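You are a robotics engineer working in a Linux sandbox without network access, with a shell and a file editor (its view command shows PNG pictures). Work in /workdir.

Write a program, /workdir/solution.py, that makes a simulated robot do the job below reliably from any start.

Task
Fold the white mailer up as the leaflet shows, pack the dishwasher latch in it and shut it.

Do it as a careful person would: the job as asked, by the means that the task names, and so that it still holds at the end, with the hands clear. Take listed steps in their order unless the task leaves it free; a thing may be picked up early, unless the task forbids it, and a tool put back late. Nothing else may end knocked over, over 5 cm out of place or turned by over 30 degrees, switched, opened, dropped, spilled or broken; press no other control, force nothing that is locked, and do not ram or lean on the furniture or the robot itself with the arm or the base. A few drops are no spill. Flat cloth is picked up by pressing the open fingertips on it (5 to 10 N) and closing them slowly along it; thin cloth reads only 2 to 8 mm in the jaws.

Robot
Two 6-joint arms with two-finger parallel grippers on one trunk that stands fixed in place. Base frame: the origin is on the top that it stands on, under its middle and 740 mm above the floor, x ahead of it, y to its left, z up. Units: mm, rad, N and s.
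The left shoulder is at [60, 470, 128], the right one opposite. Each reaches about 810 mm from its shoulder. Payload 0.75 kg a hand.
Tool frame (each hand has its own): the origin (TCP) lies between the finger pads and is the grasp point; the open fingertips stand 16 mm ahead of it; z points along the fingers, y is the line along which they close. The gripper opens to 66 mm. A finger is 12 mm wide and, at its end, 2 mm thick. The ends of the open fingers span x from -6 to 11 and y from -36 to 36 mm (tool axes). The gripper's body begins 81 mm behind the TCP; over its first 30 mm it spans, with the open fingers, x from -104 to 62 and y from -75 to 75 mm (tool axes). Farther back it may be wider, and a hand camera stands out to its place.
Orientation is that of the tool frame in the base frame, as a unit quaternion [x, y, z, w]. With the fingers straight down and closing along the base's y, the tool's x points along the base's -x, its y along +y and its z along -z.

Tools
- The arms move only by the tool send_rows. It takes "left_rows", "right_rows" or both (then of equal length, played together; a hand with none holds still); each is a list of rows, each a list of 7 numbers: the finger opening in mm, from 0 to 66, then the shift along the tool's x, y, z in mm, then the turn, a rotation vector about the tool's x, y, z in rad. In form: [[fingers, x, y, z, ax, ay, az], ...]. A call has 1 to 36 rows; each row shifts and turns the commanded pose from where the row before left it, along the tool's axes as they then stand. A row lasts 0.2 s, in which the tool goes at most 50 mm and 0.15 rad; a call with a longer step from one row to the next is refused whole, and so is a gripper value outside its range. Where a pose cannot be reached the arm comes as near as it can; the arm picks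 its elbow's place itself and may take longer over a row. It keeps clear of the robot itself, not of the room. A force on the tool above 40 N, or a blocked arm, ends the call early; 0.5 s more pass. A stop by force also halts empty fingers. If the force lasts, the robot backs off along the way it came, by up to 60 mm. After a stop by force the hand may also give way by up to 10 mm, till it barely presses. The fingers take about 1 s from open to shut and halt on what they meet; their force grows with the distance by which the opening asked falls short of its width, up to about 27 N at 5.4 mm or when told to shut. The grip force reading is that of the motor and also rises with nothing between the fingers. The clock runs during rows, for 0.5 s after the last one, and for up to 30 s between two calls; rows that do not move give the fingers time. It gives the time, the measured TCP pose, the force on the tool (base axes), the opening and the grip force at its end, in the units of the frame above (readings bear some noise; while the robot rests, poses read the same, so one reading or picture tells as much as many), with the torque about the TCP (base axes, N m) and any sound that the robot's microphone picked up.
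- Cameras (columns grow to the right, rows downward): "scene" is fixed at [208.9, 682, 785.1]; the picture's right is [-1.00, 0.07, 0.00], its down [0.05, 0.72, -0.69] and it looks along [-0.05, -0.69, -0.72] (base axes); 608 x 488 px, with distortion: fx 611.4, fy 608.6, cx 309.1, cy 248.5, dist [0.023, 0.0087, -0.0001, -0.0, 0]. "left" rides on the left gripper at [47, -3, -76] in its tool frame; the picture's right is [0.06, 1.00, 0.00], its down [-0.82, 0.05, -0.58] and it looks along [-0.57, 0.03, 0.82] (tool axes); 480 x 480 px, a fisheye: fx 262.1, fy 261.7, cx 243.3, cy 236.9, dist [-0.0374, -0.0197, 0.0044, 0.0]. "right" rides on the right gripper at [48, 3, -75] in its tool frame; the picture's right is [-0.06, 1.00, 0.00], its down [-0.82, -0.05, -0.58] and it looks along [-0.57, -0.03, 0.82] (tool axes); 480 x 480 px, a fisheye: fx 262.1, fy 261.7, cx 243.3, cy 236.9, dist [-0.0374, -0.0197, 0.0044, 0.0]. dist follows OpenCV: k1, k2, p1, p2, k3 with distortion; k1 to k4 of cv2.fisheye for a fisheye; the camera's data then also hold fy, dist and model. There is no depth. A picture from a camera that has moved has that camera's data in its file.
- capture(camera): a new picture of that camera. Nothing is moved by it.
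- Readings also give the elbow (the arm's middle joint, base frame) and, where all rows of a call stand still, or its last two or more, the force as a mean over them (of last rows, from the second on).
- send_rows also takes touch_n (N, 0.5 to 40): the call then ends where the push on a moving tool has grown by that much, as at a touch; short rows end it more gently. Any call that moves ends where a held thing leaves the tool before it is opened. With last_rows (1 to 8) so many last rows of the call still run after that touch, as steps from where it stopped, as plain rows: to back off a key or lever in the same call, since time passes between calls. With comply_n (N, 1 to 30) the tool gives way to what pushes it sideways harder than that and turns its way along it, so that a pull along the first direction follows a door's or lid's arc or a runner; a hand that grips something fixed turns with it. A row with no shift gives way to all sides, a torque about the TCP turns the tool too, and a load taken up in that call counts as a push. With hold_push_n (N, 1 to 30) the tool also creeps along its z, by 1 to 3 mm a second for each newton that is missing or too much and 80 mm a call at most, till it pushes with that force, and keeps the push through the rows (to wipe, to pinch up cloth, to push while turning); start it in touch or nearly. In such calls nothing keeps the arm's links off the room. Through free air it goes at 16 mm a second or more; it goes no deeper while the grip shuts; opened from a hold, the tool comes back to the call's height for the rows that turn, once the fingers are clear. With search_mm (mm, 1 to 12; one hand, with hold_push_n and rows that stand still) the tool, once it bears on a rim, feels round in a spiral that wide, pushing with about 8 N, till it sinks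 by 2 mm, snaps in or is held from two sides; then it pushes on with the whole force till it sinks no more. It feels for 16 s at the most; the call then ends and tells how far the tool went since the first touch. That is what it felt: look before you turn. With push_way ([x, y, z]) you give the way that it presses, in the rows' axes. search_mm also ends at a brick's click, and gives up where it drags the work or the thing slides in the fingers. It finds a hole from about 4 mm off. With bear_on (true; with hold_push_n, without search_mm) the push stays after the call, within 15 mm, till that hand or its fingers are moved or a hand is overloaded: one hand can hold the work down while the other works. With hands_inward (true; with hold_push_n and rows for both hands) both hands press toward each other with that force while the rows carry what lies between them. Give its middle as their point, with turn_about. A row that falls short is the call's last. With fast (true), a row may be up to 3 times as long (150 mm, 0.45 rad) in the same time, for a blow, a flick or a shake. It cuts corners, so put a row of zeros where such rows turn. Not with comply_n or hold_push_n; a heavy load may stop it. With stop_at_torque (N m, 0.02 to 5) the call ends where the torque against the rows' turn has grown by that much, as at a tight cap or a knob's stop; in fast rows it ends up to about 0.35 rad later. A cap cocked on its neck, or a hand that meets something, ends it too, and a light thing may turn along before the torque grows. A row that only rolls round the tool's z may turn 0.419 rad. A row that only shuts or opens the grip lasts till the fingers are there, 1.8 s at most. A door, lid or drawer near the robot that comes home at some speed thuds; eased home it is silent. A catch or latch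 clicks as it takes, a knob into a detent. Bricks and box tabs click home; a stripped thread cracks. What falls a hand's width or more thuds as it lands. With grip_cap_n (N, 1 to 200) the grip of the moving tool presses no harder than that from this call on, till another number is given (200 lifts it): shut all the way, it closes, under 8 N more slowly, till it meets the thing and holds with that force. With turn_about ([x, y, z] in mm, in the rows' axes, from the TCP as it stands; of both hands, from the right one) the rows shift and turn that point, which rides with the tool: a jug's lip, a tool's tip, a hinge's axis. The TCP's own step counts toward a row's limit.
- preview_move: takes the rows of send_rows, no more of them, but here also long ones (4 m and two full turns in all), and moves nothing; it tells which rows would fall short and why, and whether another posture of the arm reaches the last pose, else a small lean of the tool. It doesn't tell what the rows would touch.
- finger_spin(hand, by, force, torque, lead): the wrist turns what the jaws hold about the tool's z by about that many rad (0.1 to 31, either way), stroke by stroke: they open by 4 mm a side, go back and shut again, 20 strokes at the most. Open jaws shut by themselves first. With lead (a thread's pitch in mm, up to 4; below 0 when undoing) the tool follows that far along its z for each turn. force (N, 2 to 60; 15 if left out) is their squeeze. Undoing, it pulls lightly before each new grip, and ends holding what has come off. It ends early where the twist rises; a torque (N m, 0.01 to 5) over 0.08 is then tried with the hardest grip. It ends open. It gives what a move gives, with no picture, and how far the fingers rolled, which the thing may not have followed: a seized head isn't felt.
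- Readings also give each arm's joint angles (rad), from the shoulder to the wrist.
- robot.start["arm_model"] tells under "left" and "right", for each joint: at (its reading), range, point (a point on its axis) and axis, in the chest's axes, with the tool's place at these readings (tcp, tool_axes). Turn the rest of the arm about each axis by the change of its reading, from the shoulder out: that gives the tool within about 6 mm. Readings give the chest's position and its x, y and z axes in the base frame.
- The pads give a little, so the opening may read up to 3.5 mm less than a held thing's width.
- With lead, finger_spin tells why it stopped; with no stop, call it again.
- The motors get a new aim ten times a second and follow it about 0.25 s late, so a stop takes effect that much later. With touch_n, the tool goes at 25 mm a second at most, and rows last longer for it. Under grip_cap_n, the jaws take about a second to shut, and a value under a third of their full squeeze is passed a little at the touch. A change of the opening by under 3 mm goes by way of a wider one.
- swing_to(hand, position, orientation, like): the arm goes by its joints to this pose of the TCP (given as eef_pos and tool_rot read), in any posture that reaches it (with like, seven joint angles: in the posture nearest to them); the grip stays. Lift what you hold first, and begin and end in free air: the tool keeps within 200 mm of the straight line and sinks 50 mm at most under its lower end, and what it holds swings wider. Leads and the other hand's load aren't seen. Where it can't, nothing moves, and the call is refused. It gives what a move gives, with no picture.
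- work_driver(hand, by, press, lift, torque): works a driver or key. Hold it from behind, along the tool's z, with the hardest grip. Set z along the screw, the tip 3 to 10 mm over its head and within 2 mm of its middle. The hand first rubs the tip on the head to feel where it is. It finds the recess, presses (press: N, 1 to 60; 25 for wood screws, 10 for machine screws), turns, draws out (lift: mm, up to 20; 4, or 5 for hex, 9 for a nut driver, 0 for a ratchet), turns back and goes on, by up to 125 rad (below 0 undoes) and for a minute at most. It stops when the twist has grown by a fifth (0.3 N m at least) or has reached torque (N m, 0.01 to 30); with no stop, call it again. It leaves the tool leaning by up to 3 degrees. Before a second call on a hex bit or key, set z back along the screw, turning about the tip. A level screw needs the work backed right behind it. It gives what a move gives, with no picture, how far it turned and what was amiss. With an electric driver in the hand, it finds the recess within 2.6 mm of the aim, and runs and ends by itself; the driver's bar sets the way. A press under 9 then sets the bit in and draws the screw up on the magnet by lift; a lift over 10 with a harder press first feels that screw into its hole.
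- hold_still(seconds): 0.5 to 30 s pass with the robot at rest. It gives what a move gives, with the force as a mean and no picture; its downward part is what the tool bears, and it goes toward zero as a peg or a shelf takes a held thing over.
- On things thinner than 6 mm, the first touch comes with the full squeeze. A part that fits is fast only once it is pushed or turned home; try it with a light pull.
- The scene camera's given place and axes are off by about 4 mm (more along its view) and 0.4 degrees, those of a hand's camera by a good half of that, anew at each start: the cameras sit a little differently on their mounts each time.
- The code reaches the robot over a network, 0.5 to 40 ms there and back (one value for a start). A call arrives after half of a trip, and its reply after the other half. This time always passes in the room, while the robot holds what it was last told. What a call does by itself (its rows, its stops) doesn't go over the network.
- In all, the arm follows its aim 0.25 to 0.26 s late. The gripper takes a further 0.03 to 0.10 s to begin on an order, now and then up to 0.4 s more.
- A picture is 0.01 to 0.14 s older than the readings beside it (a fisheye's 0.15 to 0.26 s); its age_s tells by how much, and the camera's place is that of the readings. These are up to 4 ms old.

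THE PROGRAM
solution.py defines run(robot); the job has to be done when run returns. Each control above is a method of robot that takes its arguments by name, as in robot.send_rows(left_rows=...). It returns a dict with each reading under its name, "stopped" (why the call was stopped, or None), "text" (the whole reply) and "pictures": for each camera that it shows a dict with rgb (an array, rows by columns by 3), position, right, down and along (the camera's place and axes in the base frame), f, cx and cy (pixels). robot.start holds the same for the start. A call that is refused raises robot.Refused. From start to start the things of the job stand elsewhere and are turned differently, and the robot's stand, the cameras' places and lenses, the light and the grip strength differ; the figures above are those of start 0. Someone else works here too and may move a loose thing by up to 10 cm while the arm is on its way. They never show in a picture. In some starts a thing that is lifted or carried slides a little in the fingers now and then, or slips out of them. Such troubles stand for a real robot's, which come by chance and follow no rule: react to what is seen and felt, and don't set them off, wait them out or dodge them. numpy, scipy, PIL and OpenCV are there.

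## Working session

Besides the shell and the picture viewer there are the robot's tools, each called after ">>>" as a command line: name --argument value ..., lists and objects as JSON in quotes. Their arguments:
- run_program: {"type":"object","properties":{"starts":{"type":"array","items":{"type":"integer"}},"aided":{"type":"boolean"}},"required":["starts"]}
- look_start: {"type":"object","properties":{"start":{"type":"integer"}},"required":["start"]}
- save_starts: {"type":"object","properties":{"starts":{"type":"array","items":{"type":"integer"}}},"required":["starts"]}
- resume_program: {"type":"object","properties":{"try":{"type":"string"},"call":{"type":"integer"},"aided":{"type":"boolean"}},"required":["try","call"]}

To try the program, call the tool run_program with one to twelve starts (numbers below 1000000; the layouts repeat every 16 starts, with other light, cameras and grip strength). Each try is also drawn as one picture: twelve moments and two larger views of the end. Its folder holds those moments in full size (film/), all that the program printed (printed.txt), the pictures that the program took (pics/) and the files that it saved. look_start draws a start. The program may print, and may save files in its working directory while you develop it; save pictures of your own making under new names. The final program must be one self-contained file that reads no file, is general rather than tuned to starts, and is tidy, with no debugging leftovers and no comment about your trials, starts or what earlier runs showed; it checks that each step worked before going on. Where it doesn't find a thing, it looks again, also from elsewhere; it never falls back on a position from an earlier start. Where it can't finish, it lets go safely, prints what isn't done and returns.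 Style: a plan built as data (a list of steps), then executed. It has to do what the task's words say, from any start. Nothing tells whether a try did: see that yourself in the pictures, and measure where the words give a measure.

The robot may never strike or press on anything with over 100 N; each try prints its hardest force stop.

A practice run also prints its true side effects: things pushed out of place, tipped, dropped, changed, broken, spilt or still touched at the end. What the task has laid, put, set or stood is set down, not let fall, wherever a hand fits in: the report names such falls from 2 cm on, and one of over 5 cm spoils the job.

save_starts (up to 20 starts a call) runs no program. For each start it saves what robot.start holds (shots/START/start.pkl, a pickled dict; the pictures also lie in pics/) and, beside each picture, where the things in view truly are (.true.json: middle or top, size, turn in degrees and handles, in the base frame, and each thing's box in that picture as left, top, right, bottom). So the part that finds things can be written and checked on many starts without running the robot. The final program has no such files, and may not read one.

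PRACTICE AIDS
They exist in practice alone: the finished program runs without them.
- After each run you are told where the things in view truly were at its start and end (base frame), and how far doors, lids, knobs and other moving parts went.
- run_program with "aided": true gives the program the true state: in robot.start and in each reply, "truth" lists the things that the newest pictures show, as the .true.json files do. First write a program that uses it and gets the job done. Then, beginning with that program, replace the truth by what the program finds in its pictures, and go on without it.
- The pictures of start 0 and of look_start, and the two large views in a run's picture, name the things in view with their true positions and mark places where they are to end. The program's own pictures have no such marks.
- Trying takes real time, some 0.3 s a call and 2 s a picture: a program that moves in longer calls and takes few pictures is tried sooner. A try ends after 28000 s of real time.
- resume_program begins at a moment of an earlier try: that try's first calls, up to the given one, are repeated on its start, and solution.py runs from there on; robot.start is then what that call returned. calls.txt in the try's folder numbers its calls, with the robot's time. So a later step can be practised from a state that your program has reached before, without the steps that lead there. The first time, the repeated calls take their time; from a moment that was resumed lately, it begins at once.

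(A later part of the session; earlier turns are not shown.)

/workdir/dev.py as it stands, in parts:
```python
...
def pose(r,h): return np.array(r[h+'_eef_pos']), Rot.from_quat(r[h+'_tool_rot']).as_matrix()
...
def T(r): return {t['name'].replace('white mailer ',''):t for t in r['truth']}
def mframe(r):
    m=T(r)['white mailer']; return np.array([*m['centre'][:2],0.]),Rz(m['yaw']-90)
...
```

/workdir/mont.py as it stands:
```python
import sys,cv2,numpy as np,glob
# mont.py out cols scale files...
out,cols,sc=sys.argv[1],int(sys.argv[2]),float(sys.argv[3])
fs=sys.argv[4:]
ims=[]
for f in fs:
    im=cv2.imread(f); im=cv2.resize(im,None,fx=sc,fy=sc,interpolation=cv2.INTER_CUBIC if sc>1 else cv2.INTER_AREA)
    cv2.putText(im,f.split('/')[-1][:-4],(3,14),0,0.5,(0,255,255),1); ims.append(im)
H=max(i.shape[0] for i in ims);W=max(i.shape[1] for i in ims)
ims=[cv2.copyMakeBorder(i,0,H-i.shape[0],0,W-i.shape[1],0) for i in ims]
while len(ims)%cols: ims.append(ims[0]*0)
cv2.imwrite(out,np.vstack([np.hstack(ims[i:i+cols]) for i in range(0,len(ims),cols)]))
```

>>> run_program --starts '[14,9]' --aided true

```text
start 14: the program ran to its end; ended at 108 s after 100 calls; force stops 0; side effects: none; picture: runs/006_start14/film.png
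truly, at the start (base frame, mm): white mailer middle [275.0, -146.0, 2.0], turned 82.0 degrees; dishwasher latch middle [162.0, 182.0, 12.0], turned -111.0 degrees; white mailer inside top [271.0, -145.0, 3.0], turned 82.0 degrees; white mailer right inner wall middle [299.0, 29.0, 2.0], turned to 0.0 degrees (shut 90.0, open 0.0); white mailer right wall top middle [295.0, 1.0, 2.0], turned to 0.0 degrees (shut 90.0, open 0.0); white mailer right outer wall middle [291.0, -28.0, 2.0], turned to -0.0 degrees (shut 90.0, open 0.0); white mailer right front ear middle [370.0, -43.0, 2.0], turned to -0.0 degrees (shut 90.0, open 0.0); white mailer right back ear middle [210.0, -21.0, 2.0], turned to 0.0 degrees (shut 90.0, open 0.0); white mailer front wall middle [356.0, -157.0, 2.0], turned to -0.0 degrees (shut 90.0, open 0.0); white mailer left outer wall middle [259.0, -264.0, 2.0], turned to -0.0 degrees (shut 90.0, open 0.0); white mailer right lid wing middle [126.0, -24.0, 2.0], turned to 0.0 degrees (shut 90.0, open 0.0); white mailer left front ear middle [339.0, -270.0, 2.0], turned to -0.0 degrees (shut 90.0, open 0.0); white mailer back wall middle [193.0, -135.0, 2.0], turned to -0.0 degrees (shut 90.0, open 0.0); white mailer left wall top middle [255.0, -292.0, 2.0], turned to 0.0 degrees (shut 90.0, open 0.0); white mailer left back ear middle [179.0, -248.0, 2.0], turned to 0.0 degrees (shut 90.0, open 0.0); white mailer left inner wall middle [251.0, -320.0, 2.0], turned to 0.0 degrees (shut 90.0, open 0.0)
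truly, at the end (base frame, mm): white mailer middle [273.0, -149.0, 2.0], turned 82.0 degrees; dishwasher latch middle [162.0, 182.0, 12.0], turned -111.0 degrees; white mailer inside top [269.0, -148.0, 3.0], turned 82.0 degrees; white mailer left inner wall middle [250.0, -323.0, 2.0], turned to -0.0 degrees (shut 90.0, open 0.0); white mailer left wall top middle [253.0, -295.0, 2.0], turned to -0.0 degrees (shut 90.0, open 0.0); white mailer left outer wall middle [257.0, -267.0, 2.0], turned to 0.0 degrees (shut 90.0, open 0.0); white mailer left front ear middle [338.0, -273.0, 2.0], turned to -0.0 degrees (shut 90.0, open 0.0); white mailer left back ear middle [178.0, -252.0, 2.0], turned to 0.0 degrees (shut 90.0, open 0.0); white mailer left lid wing middle [97.0, -227.0, 2.0], turned to 0.0 degrees (shut 90.0, open 0.0); white mailer front wall middle [354.0, -159.0, 2.0], turned to 0.0 degrees (shut 90.0, open 0.0); white mailer back wall middle [191.0, -138.0, 2.0], turned to -0.0 degrees (shut 90.0, open 0.0); white mailer lid middle [112.0, -127.0, 2.0], turned to 0.0 degrees (shut 90.0, open 0.0); white mailer tuck flap middle [36.0, -117.0, 2.0], turned to 0.0 degrees (shut 90.0, open 0.0); white mailer right outer wall middle [288.0, -31.0, 2.0], turned to -0.0 degrees (shut 90.0, open 0.0); white mailer right front ear middle [368.0, -46.0, 2.0], turned to 0.0 degrees (shut 90.0, open 0.0); white mailer right inner wall middle [296.0, 26.0, 2.0], turned to -0.0 degrees (shut 90.0, open 0.0)
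truly, parts that move: white mailer right inner wall turns from 90 (shut) to 0 (open) degrees: 0 at the start, 0 to 0 on the way, -0 at the end; white mailer right wall top turns from 90 (shut) to 0 (open) degrees: 0 at the start, 0 to 0.1 on the way, 0.1 at the end; white mailer right outer wall turns from 90 (shut) to 0 (open) degrees: -0 at the start, -0 to -0 on the way, -0 at the end; white mailer right front ear turns from 90 (shut) to 0 (open) degrees: -0 at the start, -0 to -0 on the way, 0 at the end; white mailer right back ear turns from 90 (shut) to 0 (open) degrees: 0 at the start, 0 to 0 on the way, 0 at the end; white mailer front wall turns from 90 (shut) to 0 (open) degrees: -0 at the start, -0 to -0 on the way, 0 at the end; white mailer left outer wall turns from 90 (shut) to 0 (open) degrees: -0 at the start, -0 to -0 on the way, 0 at the end; white mailer right lid wing turns from 90 (shut) to 0 (open) degrees: 0 at the start, 0 to 0 on the way, 0 at the end
5.6, -6.8, -1.3] gap 66.0
8 left read [369.  -82.4 119.5] err [  0.9   4.8 -14.4] [1.4 0.9 0.5] F [-4.4, 14.0, -0.8] gap 66.0
9 left read [ 320.7 -119.7   37.1] err [  0.1   4.5 -26.4] [1.9 1.  0.7] F [3.2, -12.3, -2.7] gap 66.0
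10 left read [ 269.2 -131.   107.3] err [ -3.5   2.5 -14. ] [ 1.6  0.3 -0.5] F [-6.6, 14.4, -2.4] gap 66.0
11 left read [268.1 -76.9  69.6] err [ -4.    1.2 -21. ] [ 1.8  1.1 -0.3] F [3.9, -8.0, -3.6] gap 66.0
12 left read [ 258.1 -141.5   87.3] err [  0.8   5.6 -14.1] [1.7 1.  0.5] F [-4.3, 11.7, -0.9] gap 66.0
13 left read [ 250.5 -154.5   93.6] err [ -3.6   2.6 -14.7] [ 1.7  0.3 -0.5] F [-7.4, 15.3, -2.3] gap 66.0
14 left read [336.6 -70.4  77.1] err [  1.1   3.4 -22.2] [1.7 0.9 0.6] F [3.3, -10.1, -3.0] gap 66.0
15 left read [307.5 -73.5 117.8] err [  1.2   4.2 -12.9] [ 1.9  0.3 -0.1] F [-1.3, 6.8, 0.1] gap 66.0
0 right read [ 245.4 -169.3   72.8] err [ 0.2 -1.7 -2.3] [-0.4  0.   0.2] F [0.6, -1.0, 2.0] gap 66.0
1 right read [ 326.1 -142.2   99.2] err [-3.4 -2.2 -7.4] [-1.2  0.8 -0.2] F [-6.7, -4.1, 0.3] gap 66.0
2 right read [317.5 -55.5  41.2] err [ -3.4  -6.3 -19. ] [-2.3  1.7 -0.5] F [0.3, 0.0, -3.0] gap 66.0
3 right read [ 344.2 -175.7   77.7] err [ -3.3   0.1 -11.4] [-1.2  1.2 -0.2] F [5.0, 5.7, -0.6] gap 66.0
4 right read [ 226.5 -222.    89.7] err [-0.3 -1.6 -4.5] [-0.9  0.9 -0.2] F [2.6, 4.3, 1.3] gap 66.0
5 right read [ 273.4 -191.   132.1] err [-3.9 -2.7 -6.8] [-0.8  0.6  0.6] F [-4.6, -3.7, -1.3] gap 66.0
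6 right read [ 251.2 -163.4  110.4] err [ 0.6 -2.5 -8.4] [-1.   0.8  0.1] F [5.2, 4.1, -0.3] gap 66.0
7 right read [ 332.2 -156.7   77.6] err [-4.8 -2.5 -7.3] [-0.9  0.9 -0.4] F [-5.7, -3.3, -0.2] gap 66.0
8 right read [ 243.2 -247.9   62.5] err [-0.5 -2.3 -5.7] [-0.8  0.9 -0.5] F [4.0, 3.8, -0.7] gap 66.0
9 right read [ 287.3 -238.7  110.7] err [-2.3 -0.6 -7. ] [-0.9  0.7  0.7] F [3.9, 3.0, -1.6] gap 66.0
10 right read [302.6 -63.9  94.1] err [-1.1 -3.7 -8.1] [-0.9  0.8  0.1] F [-6.7, -7.8, -1.0] gap 66.0
11 right read [ 326.4 -156.6  135.7] err [ -1.8   0.8 -10.9] [-1.3  1.4  0. ] F [5.1, 5.9, 0.1] gap 66.0
12 right read [ 342.5 -210.7  159.2] err [-0.5  0.1 -9.3] [-1.1  1.   0.6] F [5.7, 3.3, 0.6] gap 66.0
13 right read [ 249.5 -256.5  141. ] err [-0.8 -1.3 -3.7] [-0.4  0.7 -0.1] F [0.1, 3.2, 0.6] gap 66.0
14 right read [ 262.2 -248.5  125.4] err [-4.  -2.6 -6.1] [-1.   0.7  0.5] F [-4.6, -2.4, -1.3] gap 66.0
15 right read [ 316.2 -238.1   75.8] err [-5.6 -2.7 -6.2] [-0.8  1.   0.4] F [-4.0, -3.7, 0.1] gap 66.0

start 9: the program ran to its end; ended at 111 s after 100 calls; force stops 0; side effects: none; picture: runs/006_start9/film.png
truly, at the start (base frame, mm): white mailer middle [239.0, -42.0, 2.0], turned 101.0 degrees; dishwasher latch middle [283.0, 200.0, 12.0], turned 150.0 degrees; white mailer inside top [235.0, -43.0, 3.0], turned 101.0 degrees; white mailer left front ear middle [340.0, -138.0, 2.0], turned to -0.0 degrees (shut 90.0, open 0.0); white mailer left outer wall middle [262.0, -159.0, 2.0], turned to -0.0 degrees (shut 90.0, open 0.0); white mailer front wall middle [319.0, -26.0, 2.0], turned to 0.0 degrees (shut 90.0, open 0.0); white mailer left wall top middle [268.0, -187.0, 2.0], turned to 0.0 degrees (shut 90.0, open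 0.0); white mailer left inner wall middle [273.0, -215.0, 2.0], turned to 0.0 degrees (shut 90.0, open 0.0); white mailer left back ear middle [182.0, -170.0, 2.0], turned to 0.0 degrees (shut 90.0, open 0.0); white mailer right front ear middle [295.0, 86.0, 2.0], turned to -0.0 degrees (shut 90.0, open 0.0); white mailer back wall middle [158.0, -58.0, 2.0], turned to -0.0 degrees (shut 90.0, open 0.0); white mailer right inner wall middle [204.0, 131.0, 2.0], turned to 0.0 degrees (shut 90.0, open 0.0); white mailer right wall top middle [209.0, 103.0, 2.0], turned to 0.0 degrees (shut 90.0, open 0.0); white mailer right outer wall middle [215.0, 75.0, 2.0], turned to -0.0 degrees (shut 90.0, open 0.0); white mailer left lid wing middle [98.0, -173.0, 2.0], turned to 0.0 degrees (shut 90.0, open 0.0); white mailer lid middle [79.0, -74.0, 2.0], turned to -0.0 degrees (shut 90.0, open 0.0)
truly, at the end (base frame, mm): white mailer middle [238.0, -45.0, 2.0], turned 101.0 degrees; dishwasher latch middle [283.0, 200.0, 12.0], turned 150.0 degrees; white mailer inside top [234.0, -46.0, 3.0], turned 101.0 degrees; white mailer left inner wall middle [271.0, -218.0, 2.0], turned to -0.0 degrees (shut 90.0, open 0.0); white mailer left wall top middle [265.0, -191.0, 2.0], turned to -0.0 degrees (shut 90.0, open 0.0); white mailer left outer wall middle [260.0, -162.0, 2.0], turned to 0.0 degrees (shut 90.0, open 0.0); white mailer left back ear middle [180.0, -173.0, 2.0], turned to 0.0 degrees (shut 90.0, open 0.0); white mailer left front ear middle [339.0, -143.0, 2.0], turned to 0.1 degrees (shut 90.0, open 0.0); white mailer right inner wall middle [206.0, 128.0, 2.0], turned to -0.0 degrees (shut 90.0, open 0.0); white mailer left lid wing middle [95.0, -174.0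, 2.0], turned to 0.0 degrees (shut 90.0, open 0.0); white mailer right wall top middle [211.0, 100.0, 2.0], turned to -0.0 degrees (shut 90.0, open 0.0); white mailer right front ear middle [297.0, 82.0, 2.0], turned to 0.0 degrees (shut 90.0, open 0.0); white mailer right outer wall middle [217.0, 72.0, 2.0], turned to 0.0 degrees (shut 90.0, open 0.0); white mailer back wall middle [158.0, -60.0, 2.0], turned to -0.0 degrees (shut 90.0, open 0.0); white mailer right back ear middle [138.0, 53.0, 2.0], turned to 0.0 degrees (shut 90.0, open 0.0); white mailer front wall middle [319.0, -30.0, 2.0], turned to 0.0 degrees (shut 90.0, open 0.0)
truly, parts that move: white mailer left front ear turns from 90 (shut) to 0 (open) degrees: -0 at the start, -0 to 0.1 on the way, 0.1 at the end; white mailer left outer wall turns from 90 (shut) to 0 (open) degrees: -0 at the start, -0 to -0 on the way, 0 at the end; white mailer front wall turns from 90 (shut) to 0 (open) degrees: 0 at the start, 0 to 0 on the way, 0 at the end; white mailer left wall top turns from 90 (shut) to 0 (open) degrees: 0 at the start, 0 to 0 on the way, -0 at the end; white mailer left inner wall turns from 90 (shut) to 0 (open) degrees: 0 at the start, 0 to 0 on the way, -0 at the end; white mailer left back ear turns from 90 (shut) to 0 (open) degrees: 0 at the start, 0 to 0 on the way, 0 at the end; white mailer right front ear turns from 90 (shut) to 0 (open) degrees: -0 at the start, -0 to -0 on the way, 0 at the end; white mailer back wall turns from 90 (shut) to 0 (open) degrees: -0 at the start, -0 to -0 on the way, -0 at the end
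   2.4 -14.7] [1.6 1.  0.5] F [3.4, -5.1, -0.4] gap 65.9
8 left read [209.4 -12.4  86.4] err [  2.2   3.2 -15.4] [2.1 0.3 0.3] F [2.2, -7.5, -1.6] gap 65.9
9 left read [300.2   5.4 138.6] err [ -4.2   2.4 -10.5] [ 1.4  0.7 -0.1] F [-6.2, 7.4, -1.1] gap 65.9
10 left read [256.4  44.5 125.4] err [ -2.6  -0.4 -14.5] [ 1.8  0.7 -0.9] F [4.2, -7.9, 0.1] gap 65.9
11 left read [ 228.8 -112.7   79.3] err [  1.5   4.1 -11.9] [ 1.5  0.4 -0.2] F [-5.0, 14.8, -1.6] gap 65.9
12 left read [284.6 -29.9  46.9] err [ -3.1   2.5 -21.6] [ 2.3  1.1 -0. ] F [8.2, -11.1, -1.1] gap 65.9
13 left read [252.6  33.1  79.2] err [  1.3   3.  -13.3] [1.5 0.9 0.5] F [3.9, -6.6, -0.9] gap 65.9
14 left read [271.   16.3 107.8] err [ 0.3  4.8 -9.6] [1.2 0.8 0.4] F [-3.4, 7.9, -1.4] gap 65.9
15 left read [205.   72.  131.5] err [  1.9   1.6 -11.9] [1.9 0.5 0. ] F [3.1, -6.5, 0.6] gap 65.9
0 right read [247.5 -44.3  53.8] err [-0.7 -5.  -8. ] [-1.1  0.6  0.4] F [-3.7, -6.3, 0.8] gap 65.9
1 right read [335.4 -82.  133.9] err [ -2.7  -1.1 -19.5] [-2.2  1.9  0. ] F [-1.4, 0.7, -3.0] gap 65.9
2 right read [235.2  16.5  45.2] err [  1.1  -4.3 -17.7] [-2.   0.7 -0.2] F [4.0, 7.0, -2.2] gap 65.9
3 right read [ 226.9 -113.   110.5] err [ -1.8  -1.2 -11.3] [-1.5  0.9  0.1] F [3.0, 4.8, 0.5] gap 65.9
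4 right read [300.   22.4 115.9] err [  1.   -4.1 -10.3] [-1.3  0.7 -0.2] F [-4.0, -7.1, -1.8] gap 65.9
5 right read [220.3 -46.4  64.2] err [  1.3  -3.  -11.6] [-1.6  0.2 -0.3] F [1.6, 6.4, -2.4] gap 65.9
6 right read [ 218.1 -126.1   72.6] err [-2.4 -1.  -8.5] [-1.2  0.8  0.1] F [1.1, 4.8, -2.0] gap 65.9
7 right read [246.   -0.3  68.4] err [-0.1 -5.  -8.8] [-1.1  0.6 -0.6] F [-0.6, -7.8, -0.8] gap 65.9
8 right read [ 322.8 -133.3   61.1] err [-2.4 -0.9 -9.1] [-0.7  0.5  0.4] F [3.5, 2.1, -2.1] gap 65.9
9 right read [312.2  -3.4  63. ] err [-0.2 -5.6 -9.8] [-1.4  0.7 -0.4] F [-2.8, -6.5, 0.3] gap 65.9
10 right read [273.6  -8.   56.8] err [-1.4 -1.5 -6.7] [-0.7 -0.1  0.4] F [-1.2, -1.2, 1.5] gap 65.9
11 right read [276.4   7.8  68. ] err [ -0.   -4.6 -10. ] [-1.4  0.6  0.1] F [-3.4, -9.9, -1.2] gap 65.9
12 right read [262.2  69.4  88.7] err [ 0.5 -2.3 -9.7] [-0.8  0.6 -0.5] F [-0.4, 0.6, 1.5] gap 65.9
13 right read [230.8 -32.1 107.6] err [ -2.   -1.2 -13.7] [-1.9  0.4  0.9] F [1.9, 6.5, -0.8] gap 65.9
14 right read [288.9 -93.6  99.1] err [-1.4 -0.5 -4.8] [-0.6  0.2  0.3] F [-0.7, 1.1, 2.2] gap 65.9
15 right read [231.3 -29.6 131.4] err [  0.4  -4.7 -17.2] [-2.2  0.9 -0.4] F [0.5, -1.6, -2.4] gap 65.9
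```

```bash
cd /workdir
python3 mont.py tmp/a.png 6 0.6 $(ls runs/006_start14/pics/*_left.png | sed -n 2,13p) $(ls runs/006_start9/pics/*_right.png | sed -n 2,7p)
python3 - <<'E'
import pickle
from dev import *
for s in (14,9):
    L=pickle.load(open(f'runs/006_start{s}/log.pkl','rb'))
    print([ (T(r).get('white mailer',{}).get('centre') or [0,0])[:2] for h,r,p in L])
E
```

```text
[[275.0, -146.0], [275.0, -146.0], [273.0, -149.0], [273.0, -149.0], [273.0, -149.0], [273.0, -149.0], [273.0, -149.0], [273.0, -149.0], [273.0, -149.0], [273.0, -149.0], [273.0, -149.0], [273.0, -149.0], [273.0, -149.0], [273.0, -149.0], [273.0, -149.0], [273.0, -149.0], [273.0, -149.0], [273.0, -149.0], [273.0, -149.0], [273.0, -149.0], [273.0, -149.0], [273.0, -149.0], [273.0, -149.0], [273.0, -149.0], [273.0, -149.0], [273.0, -149.0], [273.0, -149.0], [273.0, -149.0], [273.0, -149.0], [273.0, -149.0], [273.0, -149.0], [273.0, -149.0], [273.0, -149.0]]
[[239.0, -42.0], [239.0, -42.0], [239.0, -42.0], [239.0, -42.0], [239.0, -42.0], [239.0, -42.0], [239.0, -42.0], [239.0, -42.0], [239.0, -42.0], [239.0, -42.0], [239.0, -42.0], [239.0, -42.0], [239.0, -42.0], [239.0, -42.0], [239.0, -42.0], [239.0, -42.0], [239.0, -42.0], [239.0, -42.0], [239.0, -42.0], [239.0, -42.0], [239.0, -42.0], [239.0, -42.0], [239.0, -42.0], [239.0, -42.0], [239.0, -42.0], [238.0, -45.0], [238.0, -45.0], [238.0, -45.0], [238.0, -45.0], [238.0, -45.0], [238.0, -45.0], [238.0, -45.0], [238.0, -45.0]]
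```

View /workdir/tmp/a.png

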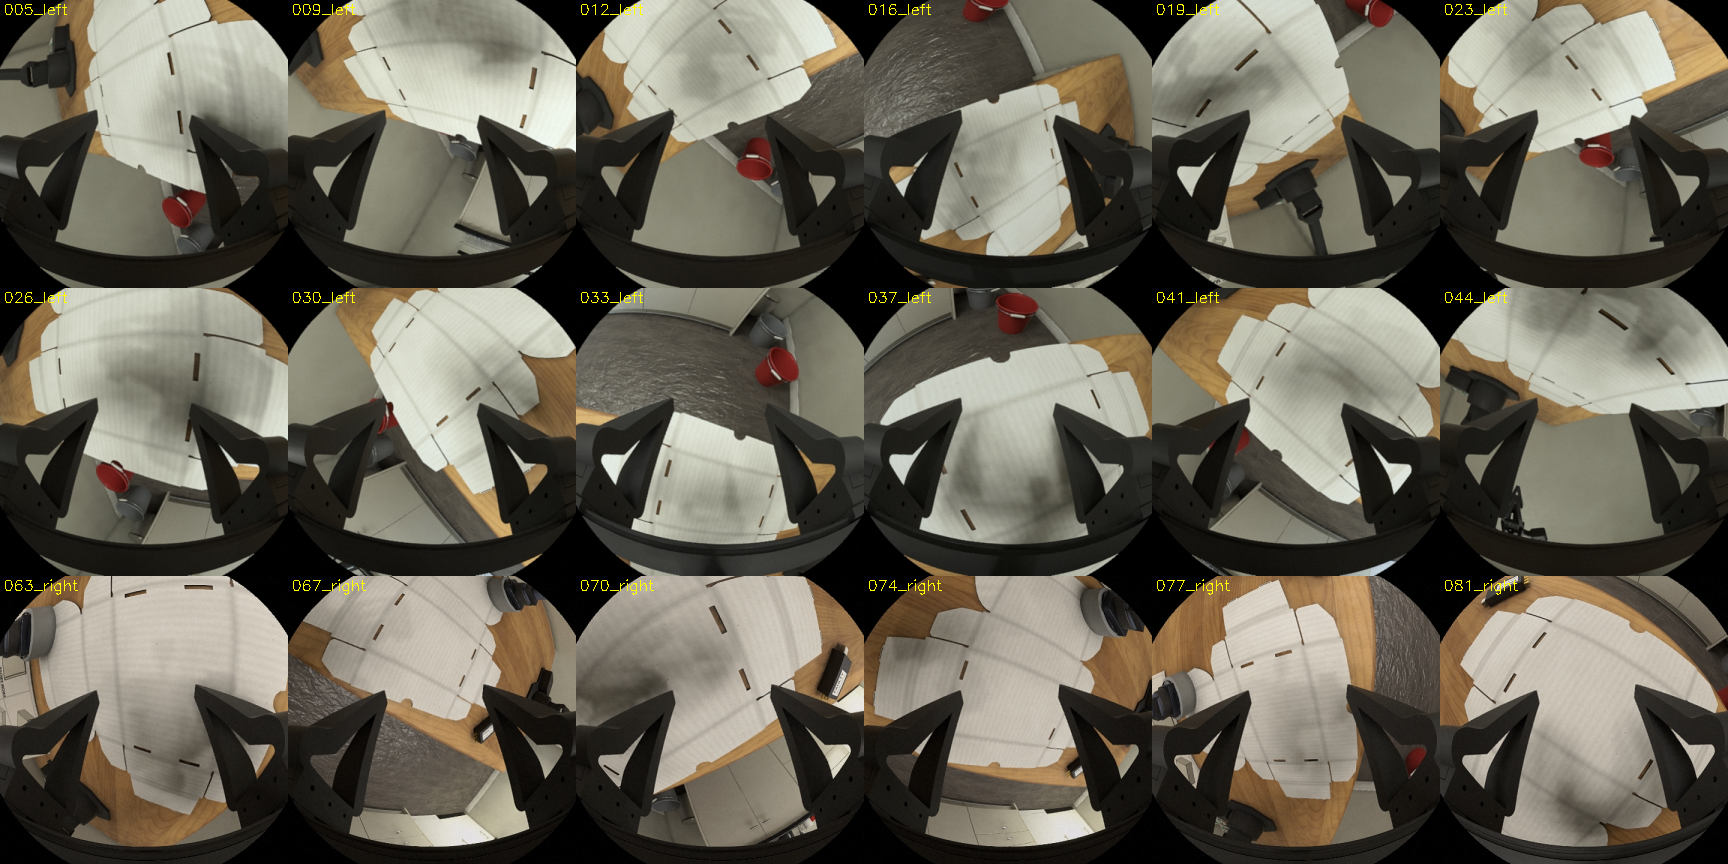

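```bash
cd /workdir; cat > model.py <<'E'
import numpy as np, cv2
from scipy.spatial.transform import Rotation as Rot
HALF=1.5
def _panels():
    P={}
    def add(name,parent,at,axis,poly): P[name]=dict(parent=parent,at=np.array([*at,HALF],float),axis=np.array([*axis,0],float),poly=np.array(poly,float))
    def sym(half): return half+[(x,-y) for x,y in half[::-1]]
    add('base',None,(0,0),(0,1),sym([(56.5,90),(56.5,93.4),(-56.5,93.4),(-56.5,90)]))
    notch=[(107-9.5*np.cos(a),9.5*np.sin(a)) for a in np.radians([15,40,65,90])]
    add('front','base',(56.5,0),(0,-1),sym(notch+[(107,90),(56.5,90)]))
    add('back','base',(-56.5,0),(0,1),sym([(-56.5,90),(-107.7,90),(-107.7,82)]))
    add('lid','back',(-107.7,0),(0,1),sym([(-107.7,82),(-218,82),(-218,76.5)]))
    add('tuck','lid',(-218,0),(0,1),sym([(-218,76.5),(-245,76.5),(-253.5,74),(-260,68),(-262.5,59)]))
    for s,n in((1,'+'),(-1,'-')):
        def m(poly): return [(x,s*y) for x,y in poly][::s]
        ear=[(59.5,90),(104,90),(103,116),(88.5,141),(62.5,141),(59.5,138)]
        add('fear'+n,'front',(0,s*90),(s,0),m(ear))
        add('bear'+n,'back',(0,s*90),(s,0),m([(-x,y) for x,y in ear][::-1]))
        add('outer'+n,'base',(0,s*93.4),(s,0),m([(-57,93.4),(57,93.4),(57,144.4),(-57,144.4)]))
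        add('top'+n,'outer'+n,(0,s*144.4),(s,0),m([(-54,144.4),(54,144.4),(54,151.1),(-54,151.1)]))
        add('inner'+n,'top'+n,(0,s*151.1),(s,0),m([(-53.5,151.1),(53.5,151.1),(51,198.5),(40,198.5),(39,201.5),(20,201.5),(19,198.5),(-19,198.5),(-20,201.5),(-39,201.5),(-40,198.5),(-51,198.5)]))
        add('wing'+n,'lid',(0,s*82),(s,0),m([(-210,82),(-110.5,82),(-116,93),(-129,106),(-157,122.5),(-196,122.5)]))
    return P
PANELS=_panels()
SLOTS=[np.array([(a*18,b*83.5),(a*41,b*83.5),(a*41,b*87.8),(a*18,b*87.8)],float)[::-a*b] for a in(1,-1) for b in(1,-1)]
def frames(ang):
    F={}
    for n,p in PANELS.items():
        if p['parent'] is None: F[n]=(np.eye(3),np.zeros(3)); continue
        R0,t0=F[p['parent']]; R=Rot.from_rotvec(p['axis']*np.radians(ang.get(n,0))).as_matrix()
        F[n]=(R0@R,R0@(p['at']-R@p['at'])+t0)
    return F
def inside(poly,pts):
    x,y=pts[:,0,None],pts[:,1,None]; a=poly; b=np.roll(poly,-1,0)
    with np.errstate(all='ignore'):
        c=((a[:,1]>y)!=(b[:,1]>y))&(x<(b[:,0]-a[:,0])*(y-a[:,1])/(b[:,1]-a[:,1])+a[:,0])
    return c.sum(1)%2==1
def _samples(step=4):
    out=[]
    for k,(n,p) in enumerate(PANELS.items()):
        for poly in [p['poly']]+(SLOTS if n=='base' else []):
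            for a,b in zip(poly,np.roll(poly,-1,0)):
                L=np.linalg.norm(b-a)
                if L<2: continue
                t=(b-a)/L; nr=np.array([t[1],-t[0]]); m=max(1,int(L/(step if poly is p['poly'] else step/2)))
                for f in (np.arange(m)+.5)/m:
                    q=a+f*(b-a); o=(q+0.5*nr)[None]
                    if any(inside(r['poly'],o)[0] for r in PANELS.values()) and poly is p['poly']: continue
                    out.append([k,*q,*t])
    return np.array(out)
SAMPLES=_samples()
def project(cam,P):
    """P in camera axes"""
    x,y,z=P[...,0],P[...,1],P[...,2]; d=cam['dist']
    if cam['model']=='fisheye':
        r=np.hypot(x,y)+1e-9;t=np.minimum(np.arctan2(r,z),1.4);t2=t*t;k=t*(1+t2*(d[0]+t2*(d[1]+t2*(d[2]+t2*d[3]))))/r
        a,b=x*k,y*k
    else:
        z=np.maximum(z,1);a=x/z;b=y/z;r2=a*a+b*b;k=1+d[0]*r2+d[1]*r2**2+d[4]*r2**3
        a,b=a*k+2*d[2]*a*b+d[3]*(r2+2*a*a),b*k+d[2]*(r2+2*b*b)+2*d[3]*a*b
    return np.stack([cam['f']*a+cam['cx'],cam['fy']*b+cam['cy']],-1)
def campose(cam): return np.array(cam['position'],float),np.stack([cam['right'],cam['down'],cam['along']],1)
E
cat > fit0.py <<'E'
from model import *
from dev import *
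def sample(img,uv): 
    uv=uv.astype(np.float32); return cv2.remap(img,uv[...,0],uv[...,1],cv2.INTER_LINEAR,borderMode=cv2.BORDER_REPLICATE)
P3=np.c_[SAMPLES[:,1:3],np.full(len(SAMPLES),3.)]; N3=np.c_[SAMPLES[:,4],-SAMPLES[:,3],np.zeros(len(SAMPLES))]; T3=np.c_[SAMPLES[:,3:5],np.zeros(len(SAMPLES))]
def prep(cam):
    im=cam['rgb'].astype(np.float32); b=im[...,2]
    g=np.log(cv2.GaussianBlur(b,(0,0),0.8)+25)
    dark=(cv2.GaussianBlur(im.max(2),(0,0),1.5)<62).astype(np.uint8)
    dark=cv2.dilate(cv2.morphologyEx(dark,cv2.MORPH_OPEN,np.ones((13,13))),np.ones((5,5))) if cam['model']=='fisheye' else dark*0
    return cv2.GaussianBlur(b,(0,0),0.7),g,dark.astype(np.float32)
def fitcam(cam,p,R,pivot,dbg=None):
    b,g,dark=prep(cam); H,W=g.shape
    def pose_(x):
        D=Rot.from_rotvec(x[3:]).as_matrix(); return pivot+D@(p-pivot)+x[:3],D@R
    def pr(x,P):
        pp,RR=pose_(x); return project(cam,(P-pp)@RR)
    def nor(x):
        uv=pr(x,P3); t=pr(x,P3+T3*.5)-uv; t/=np.linalg.norm(t,axis=1)[:,None]+1e-9; n=np.c_[t[:,1],-t[:,0]]
        n*=np.sign(np.sum(n*(pr(x,P3+N3*.5)-uv),1))[:,None]
        ok=(uv[:,0]>3)&(uv[:,0]<W-4)&(uv[:,1]>3)&(uv[:,1]<H-4)&(sample(dark,uv[None])[0]<.5)
        return uv,n,ok
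    def refine(x,rs):
        for rng in rs:
            uv,n,ok=nor(x); s=np.arange(-rng-1,rng+1.01,0.5 if rng<6 else 1)
            pts=uv[:,None]+n[:,None]*s[None,:,None]; pf=sample(g if rng>3 else b,pts); dk=sample(dark,pts)
            gr=(pf[:,:-2]-pf[:,2:])/(s[2]-s[0])*(dk[:,1:-1]<.5)
            if rng<=3: gr=gr/(pf.mean(1)[:,None]+25)
            k=np.clip(np.argmax(np.minimum(gr,.25)*np.exp(-.5*(s[1:-1]/rng/1.0)**2)+.05*gr,1),1,gr.shape[1]-2); i=np.arange(len(k))
            g0,g1,g2=gr[i,k-1],gr[i,k],gr[i,k+1]; e=s[1:-1][k]+np.clip(.5*(g0-g2)/np.minimum(g0-2*g1+g2,-1e-6),-1,1)*(s[1]-s[0])
            good=ok&(g1>.06)
            J=np.stack([np.sum((pr(x+dx,P3)-uv)*n,1)/dx.sum() for dx in np.diag([.1,.1,.1,.001,.001,.001])],1)
            Pm=np.diag([1/12.]*3+[1/.08]*3)**2*4; dx=np.zeros(6)
            for it in range(6):
                r=e-J@dx; w=good/(1+(r/(0.3*rng*(.8**it)+.2))**2)**1.5
                dx=np.linalg.solve(J.T@(J*w[:,None])+Pm,J.T@(w*e)-Pm@x)
            x=x+dx
        r=e-J@dx
        return x,(good&(abs(r)<1)).sum(),ok.sum(),r,good
    starts=[np.zeros(6)]+[np.r_[0,0,0,s*0.06*np.eye(3)[k]] for k in range(3) for s in(1,-1)]+[np.r_[s*9*np.eye(3)[k],0,0,0] for k in range(3) for s in(1,-1)]
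    best=max((refine(x,[24,16,10,6,4]) for x in starts),key=lambda t:t[1])
    x,n,m,r,good=refine(best[0],[4,3,2,2])
    if dbg is not None:
        o=cv2.resize(cam['rgb'][...,::-1].copy(),None,fx=1,fy=1); uv=pr(x,P3)
        for (u,v),gd,rr in zip(uv,good,r): cv2.circle(o,(int(u+.5),int(v+.5)),1,(0,200,0) if gd and abs(rr)<1 else (0,0,255),-1)
        dbg.append(o)
    return (*pose_(x),n,m)
if __name__=='__main__':
    out={}
    for s in (14,9):
        L=pickle.load(open(f'runs/006_start{s}/log.pkl','rb')); dbg=[]; res=[]
        for h,r,cam in L:
            c,M=mframe(r); p,R=campose(cam); p=M.T@(p-c); R=M.T@R
            piv=M.T@(pose(r,h)[0]-c) if h!='scene' else np.zeros(3)
            p1,R1,n,m=fitcam(cam,p,R,piv,dbg); D=R1@R.T
            print(h,n,m,'tcp err',M@(p1+D@(piv-p)-piv),'rot',M@np.degrees(Rot.from_matrix(D).as_rotvec()),'tool',np.degrees(Rot.from_matrix(D).as_rotvec())@M.T@pose(r,h)[1] if h!='scene' else '')
            res.append((h,r,cam,p1,R1,n,m))
        out[s]=res
    pickle.dump(out,open('tmp/cal.pkl','wb'))
    cv2.imwrite('tmp/a.png',np.vstack([np.hstack(dbg[1+i*16:4+i*16]) for i in range(2)]))
E
time python3 fit0.py
```

```text
scene 559 574 tcp err [-6.4  8.   1. ] rot [0.3 0.3 0.1] tool 
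left 356 384 tcp err [-1.8  1.8  3.9] rot [-1.2 -2.5  0.4] tool [-0.2 -2.   1.9]
left 303 343 tcp err [-10.7  -1.6   8.1] rot [-1.7 -1.4 -2.1] tool [ 2.2 -0.9  2. ]
left 352 382 tcp err [-4.5 -1.2  7.6] rot [-2.  -1.6 -1.6] tool [ 0.6 -2.1  2.2]
left 362 397 tcp err [-0.6 -4.7 11.6] rot [-1.3 -1.4 -1.6] tool [-1.5  0.8  1.9]
left 347 376 tcp err [2.6 0.1 8.7] rot [-1.6 -2.1 -1. ] tool [-1.9 -0.5  2. ]
left 363 392 tcp err [-6.  -2.   7.7] rot [-1.9 -1.4 -2. ] tool [ 1.  -2.1  2.1]
left 281 311 tcp err [-5.7 -2.4  8.8] rot [-2.  -1.9 -1.3] tool [ 1.5 -1.5  2.2]
left 415 436 tcp err [-5.1 -2.   9.3] rot [-1.2 -2.3 -0.7] tool [ 1.8 -0.4  2. ]
left 213 232 tcp err [-7.4 -8.2  9.6] rot [-0.2  0.2 -3.1] tool [-2.1 -1.1  2. ]
left 200 213 tcp err [-9.7 -7.4 11.6] rot [-1.  -0.5 -3. ] tool [-2.5  0.6  1.9]
left 320 351 tcp err [-7.1 -2.5  9.7] rot [-2.2 -1.6 -1.4] tool [2.1 0.1 2.2]
left 343 363 tcp err [-0.4  4.1  4.5] rot [-1.  -2.6 -0.1] tool [-1.  -1.7  2. ]
left 313 330 tcp err [ 1.3 -3.  11. ] rot [-2.1 -1.  -1.6] tool [-2.  -0.5  1.9]
left 397 427 tcp err [-4.4 -3.7 11.9] rot [-2.1 -1.2 -1.1] tool [1.1 1.4 2. ]
left 202 223 tcp err [-9.7 -6.1 10.1] rot [-0.2  0.3 -3.2] tool [-2.  -1.7  1.8]
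left 391 399 tcp err [-5.5 -3.3  9.1] rot [-1.4 -0.5 -2.9] tool [-1.  -2.4  1.9]
right 264 328 tcp err [ 0.4  4.5 -3.8] rot [0.2 0.7 0.1] tool [ 0.6 -0.3  0.2]
right 432 474 tcp err [-2.5  0.4 -1.9] rot [0.9 0.4 0.2] tool [ 0.7  0.3 -0.6]
right 204 233 tcp err [ 0.6 -1.4 -4.8] rot [0.2 0.5 0.1] tool [ 0.1  0.5 -0.1]
right 343 370 tcp err [-0.1  0.2 -5.1] rot [0.1 1.  0. ] tool [-1.  -0.3 -0. ]
right 351 391 tcp err [ 1.9  4.3 -3.6] rot [-0.4  0.9  0.1] tool [-0.9 -0.4  0.2]
right 401 438 tcp err [-0.7  3.  -4.2] rot [0.3 0.4 0. ] tool [-0.4  0.4  0. ]
right 306 341 tcp err [ 0.   3.4 -4.1] rot [ 0.4  0.3 -0. ] tool [-0.4  0.2  0.1]
right 287 313 tcp err [-0.4  0.5 -4.7] rot [0.2 1.  0.1] tool [-1.  -0.2 -0.1]
right 351 396 tcp err [ 0.4  1.6 -4.2] rot [-0.2  1.  -0.2] tool [-1.  -0.3  0.2]
right 398 448 tcp err [ 1.3  4.5 -3.5] rot [0.2 0.7 0.1] tool [0.7 0.  0.2]
right 438 483 tcp err [-1.  -1.9 -3.7] rot [0.4 0.7 0.3] tool [ 0.8  0.2 -0.4]
right 302 339 tcp err [-0.7  1.  -4.9] rot [ 0.3  0.1 -0. ] tool [-0.2  0.3  0. ]
right 476 510 tcp err [ 0.3  1.7 -5.3] rot [0.2 0.7 0.2] tool [ 0.7 -0.1  0.1]
right 400 431 tcp err [ 5.4  2.8 -3.6] rot [-0.6 -0.2 -1.1] tool [-1.  -0.8  0.3]
right 416 454 tcp err [ 0.4  3.8 -3.8] rot [0.2 1.  0.3] tool [-0.4 -1.   0.1]
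right 332 376 tcp err [-0.4  2.9 -4. ] rot [0.4 0.9 0.2] tool [-0.6 -0.8  0. ]
scene 434 574 tcp err [-5.5  4.2 -5.3] rot [ 0.3  0.2 -0.9] tool 
left 398 437 tcp err [ 0.5 -2.6 -1.4] rot [0.6 1.2 0.3] tool [ 0.1  0.6 -1.2]
left 344 409 tcp err [ 1.9 -0.7 -1.9] rot [0.5 0.5 0.9] tool [ 0.1  0.4 -1.1]
left 319 377 tcp err [-0.6  0.8 -1.8] rot [0.3 0.7 0.9] tool [ 0.3 -0.5 -1. ]
left 393 453 tcp err [-1.9 -1.6 -2. ] rot [1.  0.4 0.8] tool [ 0.7 -0.5 -1. ]
left 286 349 tcp err [-1.8 -0.8 -1.6] rot [0.2 1.  0.5] tool [ 0.2 -0.6 -0.9]
left 464 508 tcp err [-1.1  1.6 -3. ] rot [0.2 0.5 1. ] tool [ 0.  -0.2 -1.1]
left 383 456 tcp err [ 0.3 -0.1 -3.5] rot [1.  0.7 0.5] tool [-0.1  0.4 -1.2]
left 441 494 tcp err [ 1.9 -3.1 -1.5] rot [0.  0.5 0.8] tool [ 0.4  0.  -0.9]
left 291 322 tcp err [ 2.6 -1.1 -1.4] rot [-0.6  0.4  0.5] tool [ 0.4 -0.1 -0.8]
left 369 436 tcp err [ 0.6 -2.9 -1.7] rot [0.2 0.7 0.7] tool [ 0.5  0.1 -0.9]
left 328 377 tcp err [ 2.7 -1.8 -1.8] rot [0.1 0.7 0.8] tool [ 0.3  0.3 -1. ]
left 230 263 tcp err [ 0.1  2.5 -1.6] rot [ 0.2 -0.1  0.9] tool [ 0.1 -0.3 -0.9]
left 287 339 tcp err [-1.2 -2.  -0.9] rot [0.8 0.7 0.5] tool [ 0.7  0.1 -1. ]
left 365 412 tcp err [-0.4 -4.  -0.2] rot [0.2 1.3 0. ] tool [ 0.8 -0.5 -0.9]
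left 411 480 tcp err [-1.5 -1.5 -2.2] rot [0.8 0.5 0.7] tool [ 0.5 -0.5 -0.9]
left 374 407 tcp err [ 3.1 -1.4 -1.2] rot [-0.3  0.3  0.8] tool [ 0.1 -0.1 -0.9]
right 313 379 tcp err [ 1.  -0.   4.7] rot [ 0.9  1.9 -0.3] tool [ 1.7  1.3 -0.1]
right 348 403 tcp err [-0.3 -2.5  5.2] rot [ 1.7  1.4 -0.2] tool [-2.2 -0.3 -0.3]
right 186 204 tcp err [ 1.6 -4.7  0.6] rot [ 0.1  1.1 -0.9] tool [0.2 0.7 1.2]
right 262 342 tcp err [-1.7 -0.1  4.3] rot [ 0.9  1.5 -0.6] tool [-1.7  0.4  0.6]
right 440 508 tcp err [ 1. -3.  3.] rot [0.7 1.7 0.2] tool [ 1.8  0.7 -0.1]
right 317 347 tcp err [ 5.5 -5.9 -0. ] rot [-0.5  0.5 -1.9] tool [-1.2 -0.7  1.5]
right 274 337 tcp err [ 2.6 -1.9  2.8] rot [-0.1  1.4 -0.8] tool [-0.4 -0.8  1.4]
right 289 358 tcp err [ 2.3 -5.2  0.3] rot [-0.6  2.  -1. ] tool [ 0.2 -2.2  0.7]
right 414 485 tcp err [4.3 2.3 7.4] rot [ 1.9  0.7 -0.2] tool [ 0.1  1.9 -0.6]
right 294 346 tcp err [-0.2 -1.6  1.8] rot [0.1 2.1 0.6] tool [ 1.2 -1.7 -0.4]
right 233 261 tcp err [ 3.4 -2.2  5.8] rot [1.5 1.5 0.5] tool [ 0.2 -2.1 -0.6]
right 324 390 tcp err [-0.  -3.9  1.3] rot [0.1 2.3 0.6] tool [-0.4 -2.3 -0.6]
right 348 371 tcp err [ 1.  -6.4 -1.8] rot [-0.9  1.4 -0.4] tool [ 0.9 -1.5 -0.1]
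right 303 312 tcp err [-0.8 -4.1  0.4] rot [0.4 1.2 0.2] tool [-0.9  0.9  0.4]
right 297 322 tcp err [ 2.7 -0.2  6.3] rot [ 1.9  0.6 -0.1] tool [-2.  -0.4 -0.2]
right 273 290 tcp err [-1.5 -5.  -0.1] rot [-0.   1.5  0.5] tool [-1.4 -0.8 -0.2]
real	0m14.897s
user	0m14.647s
sys	0m0.389s
```

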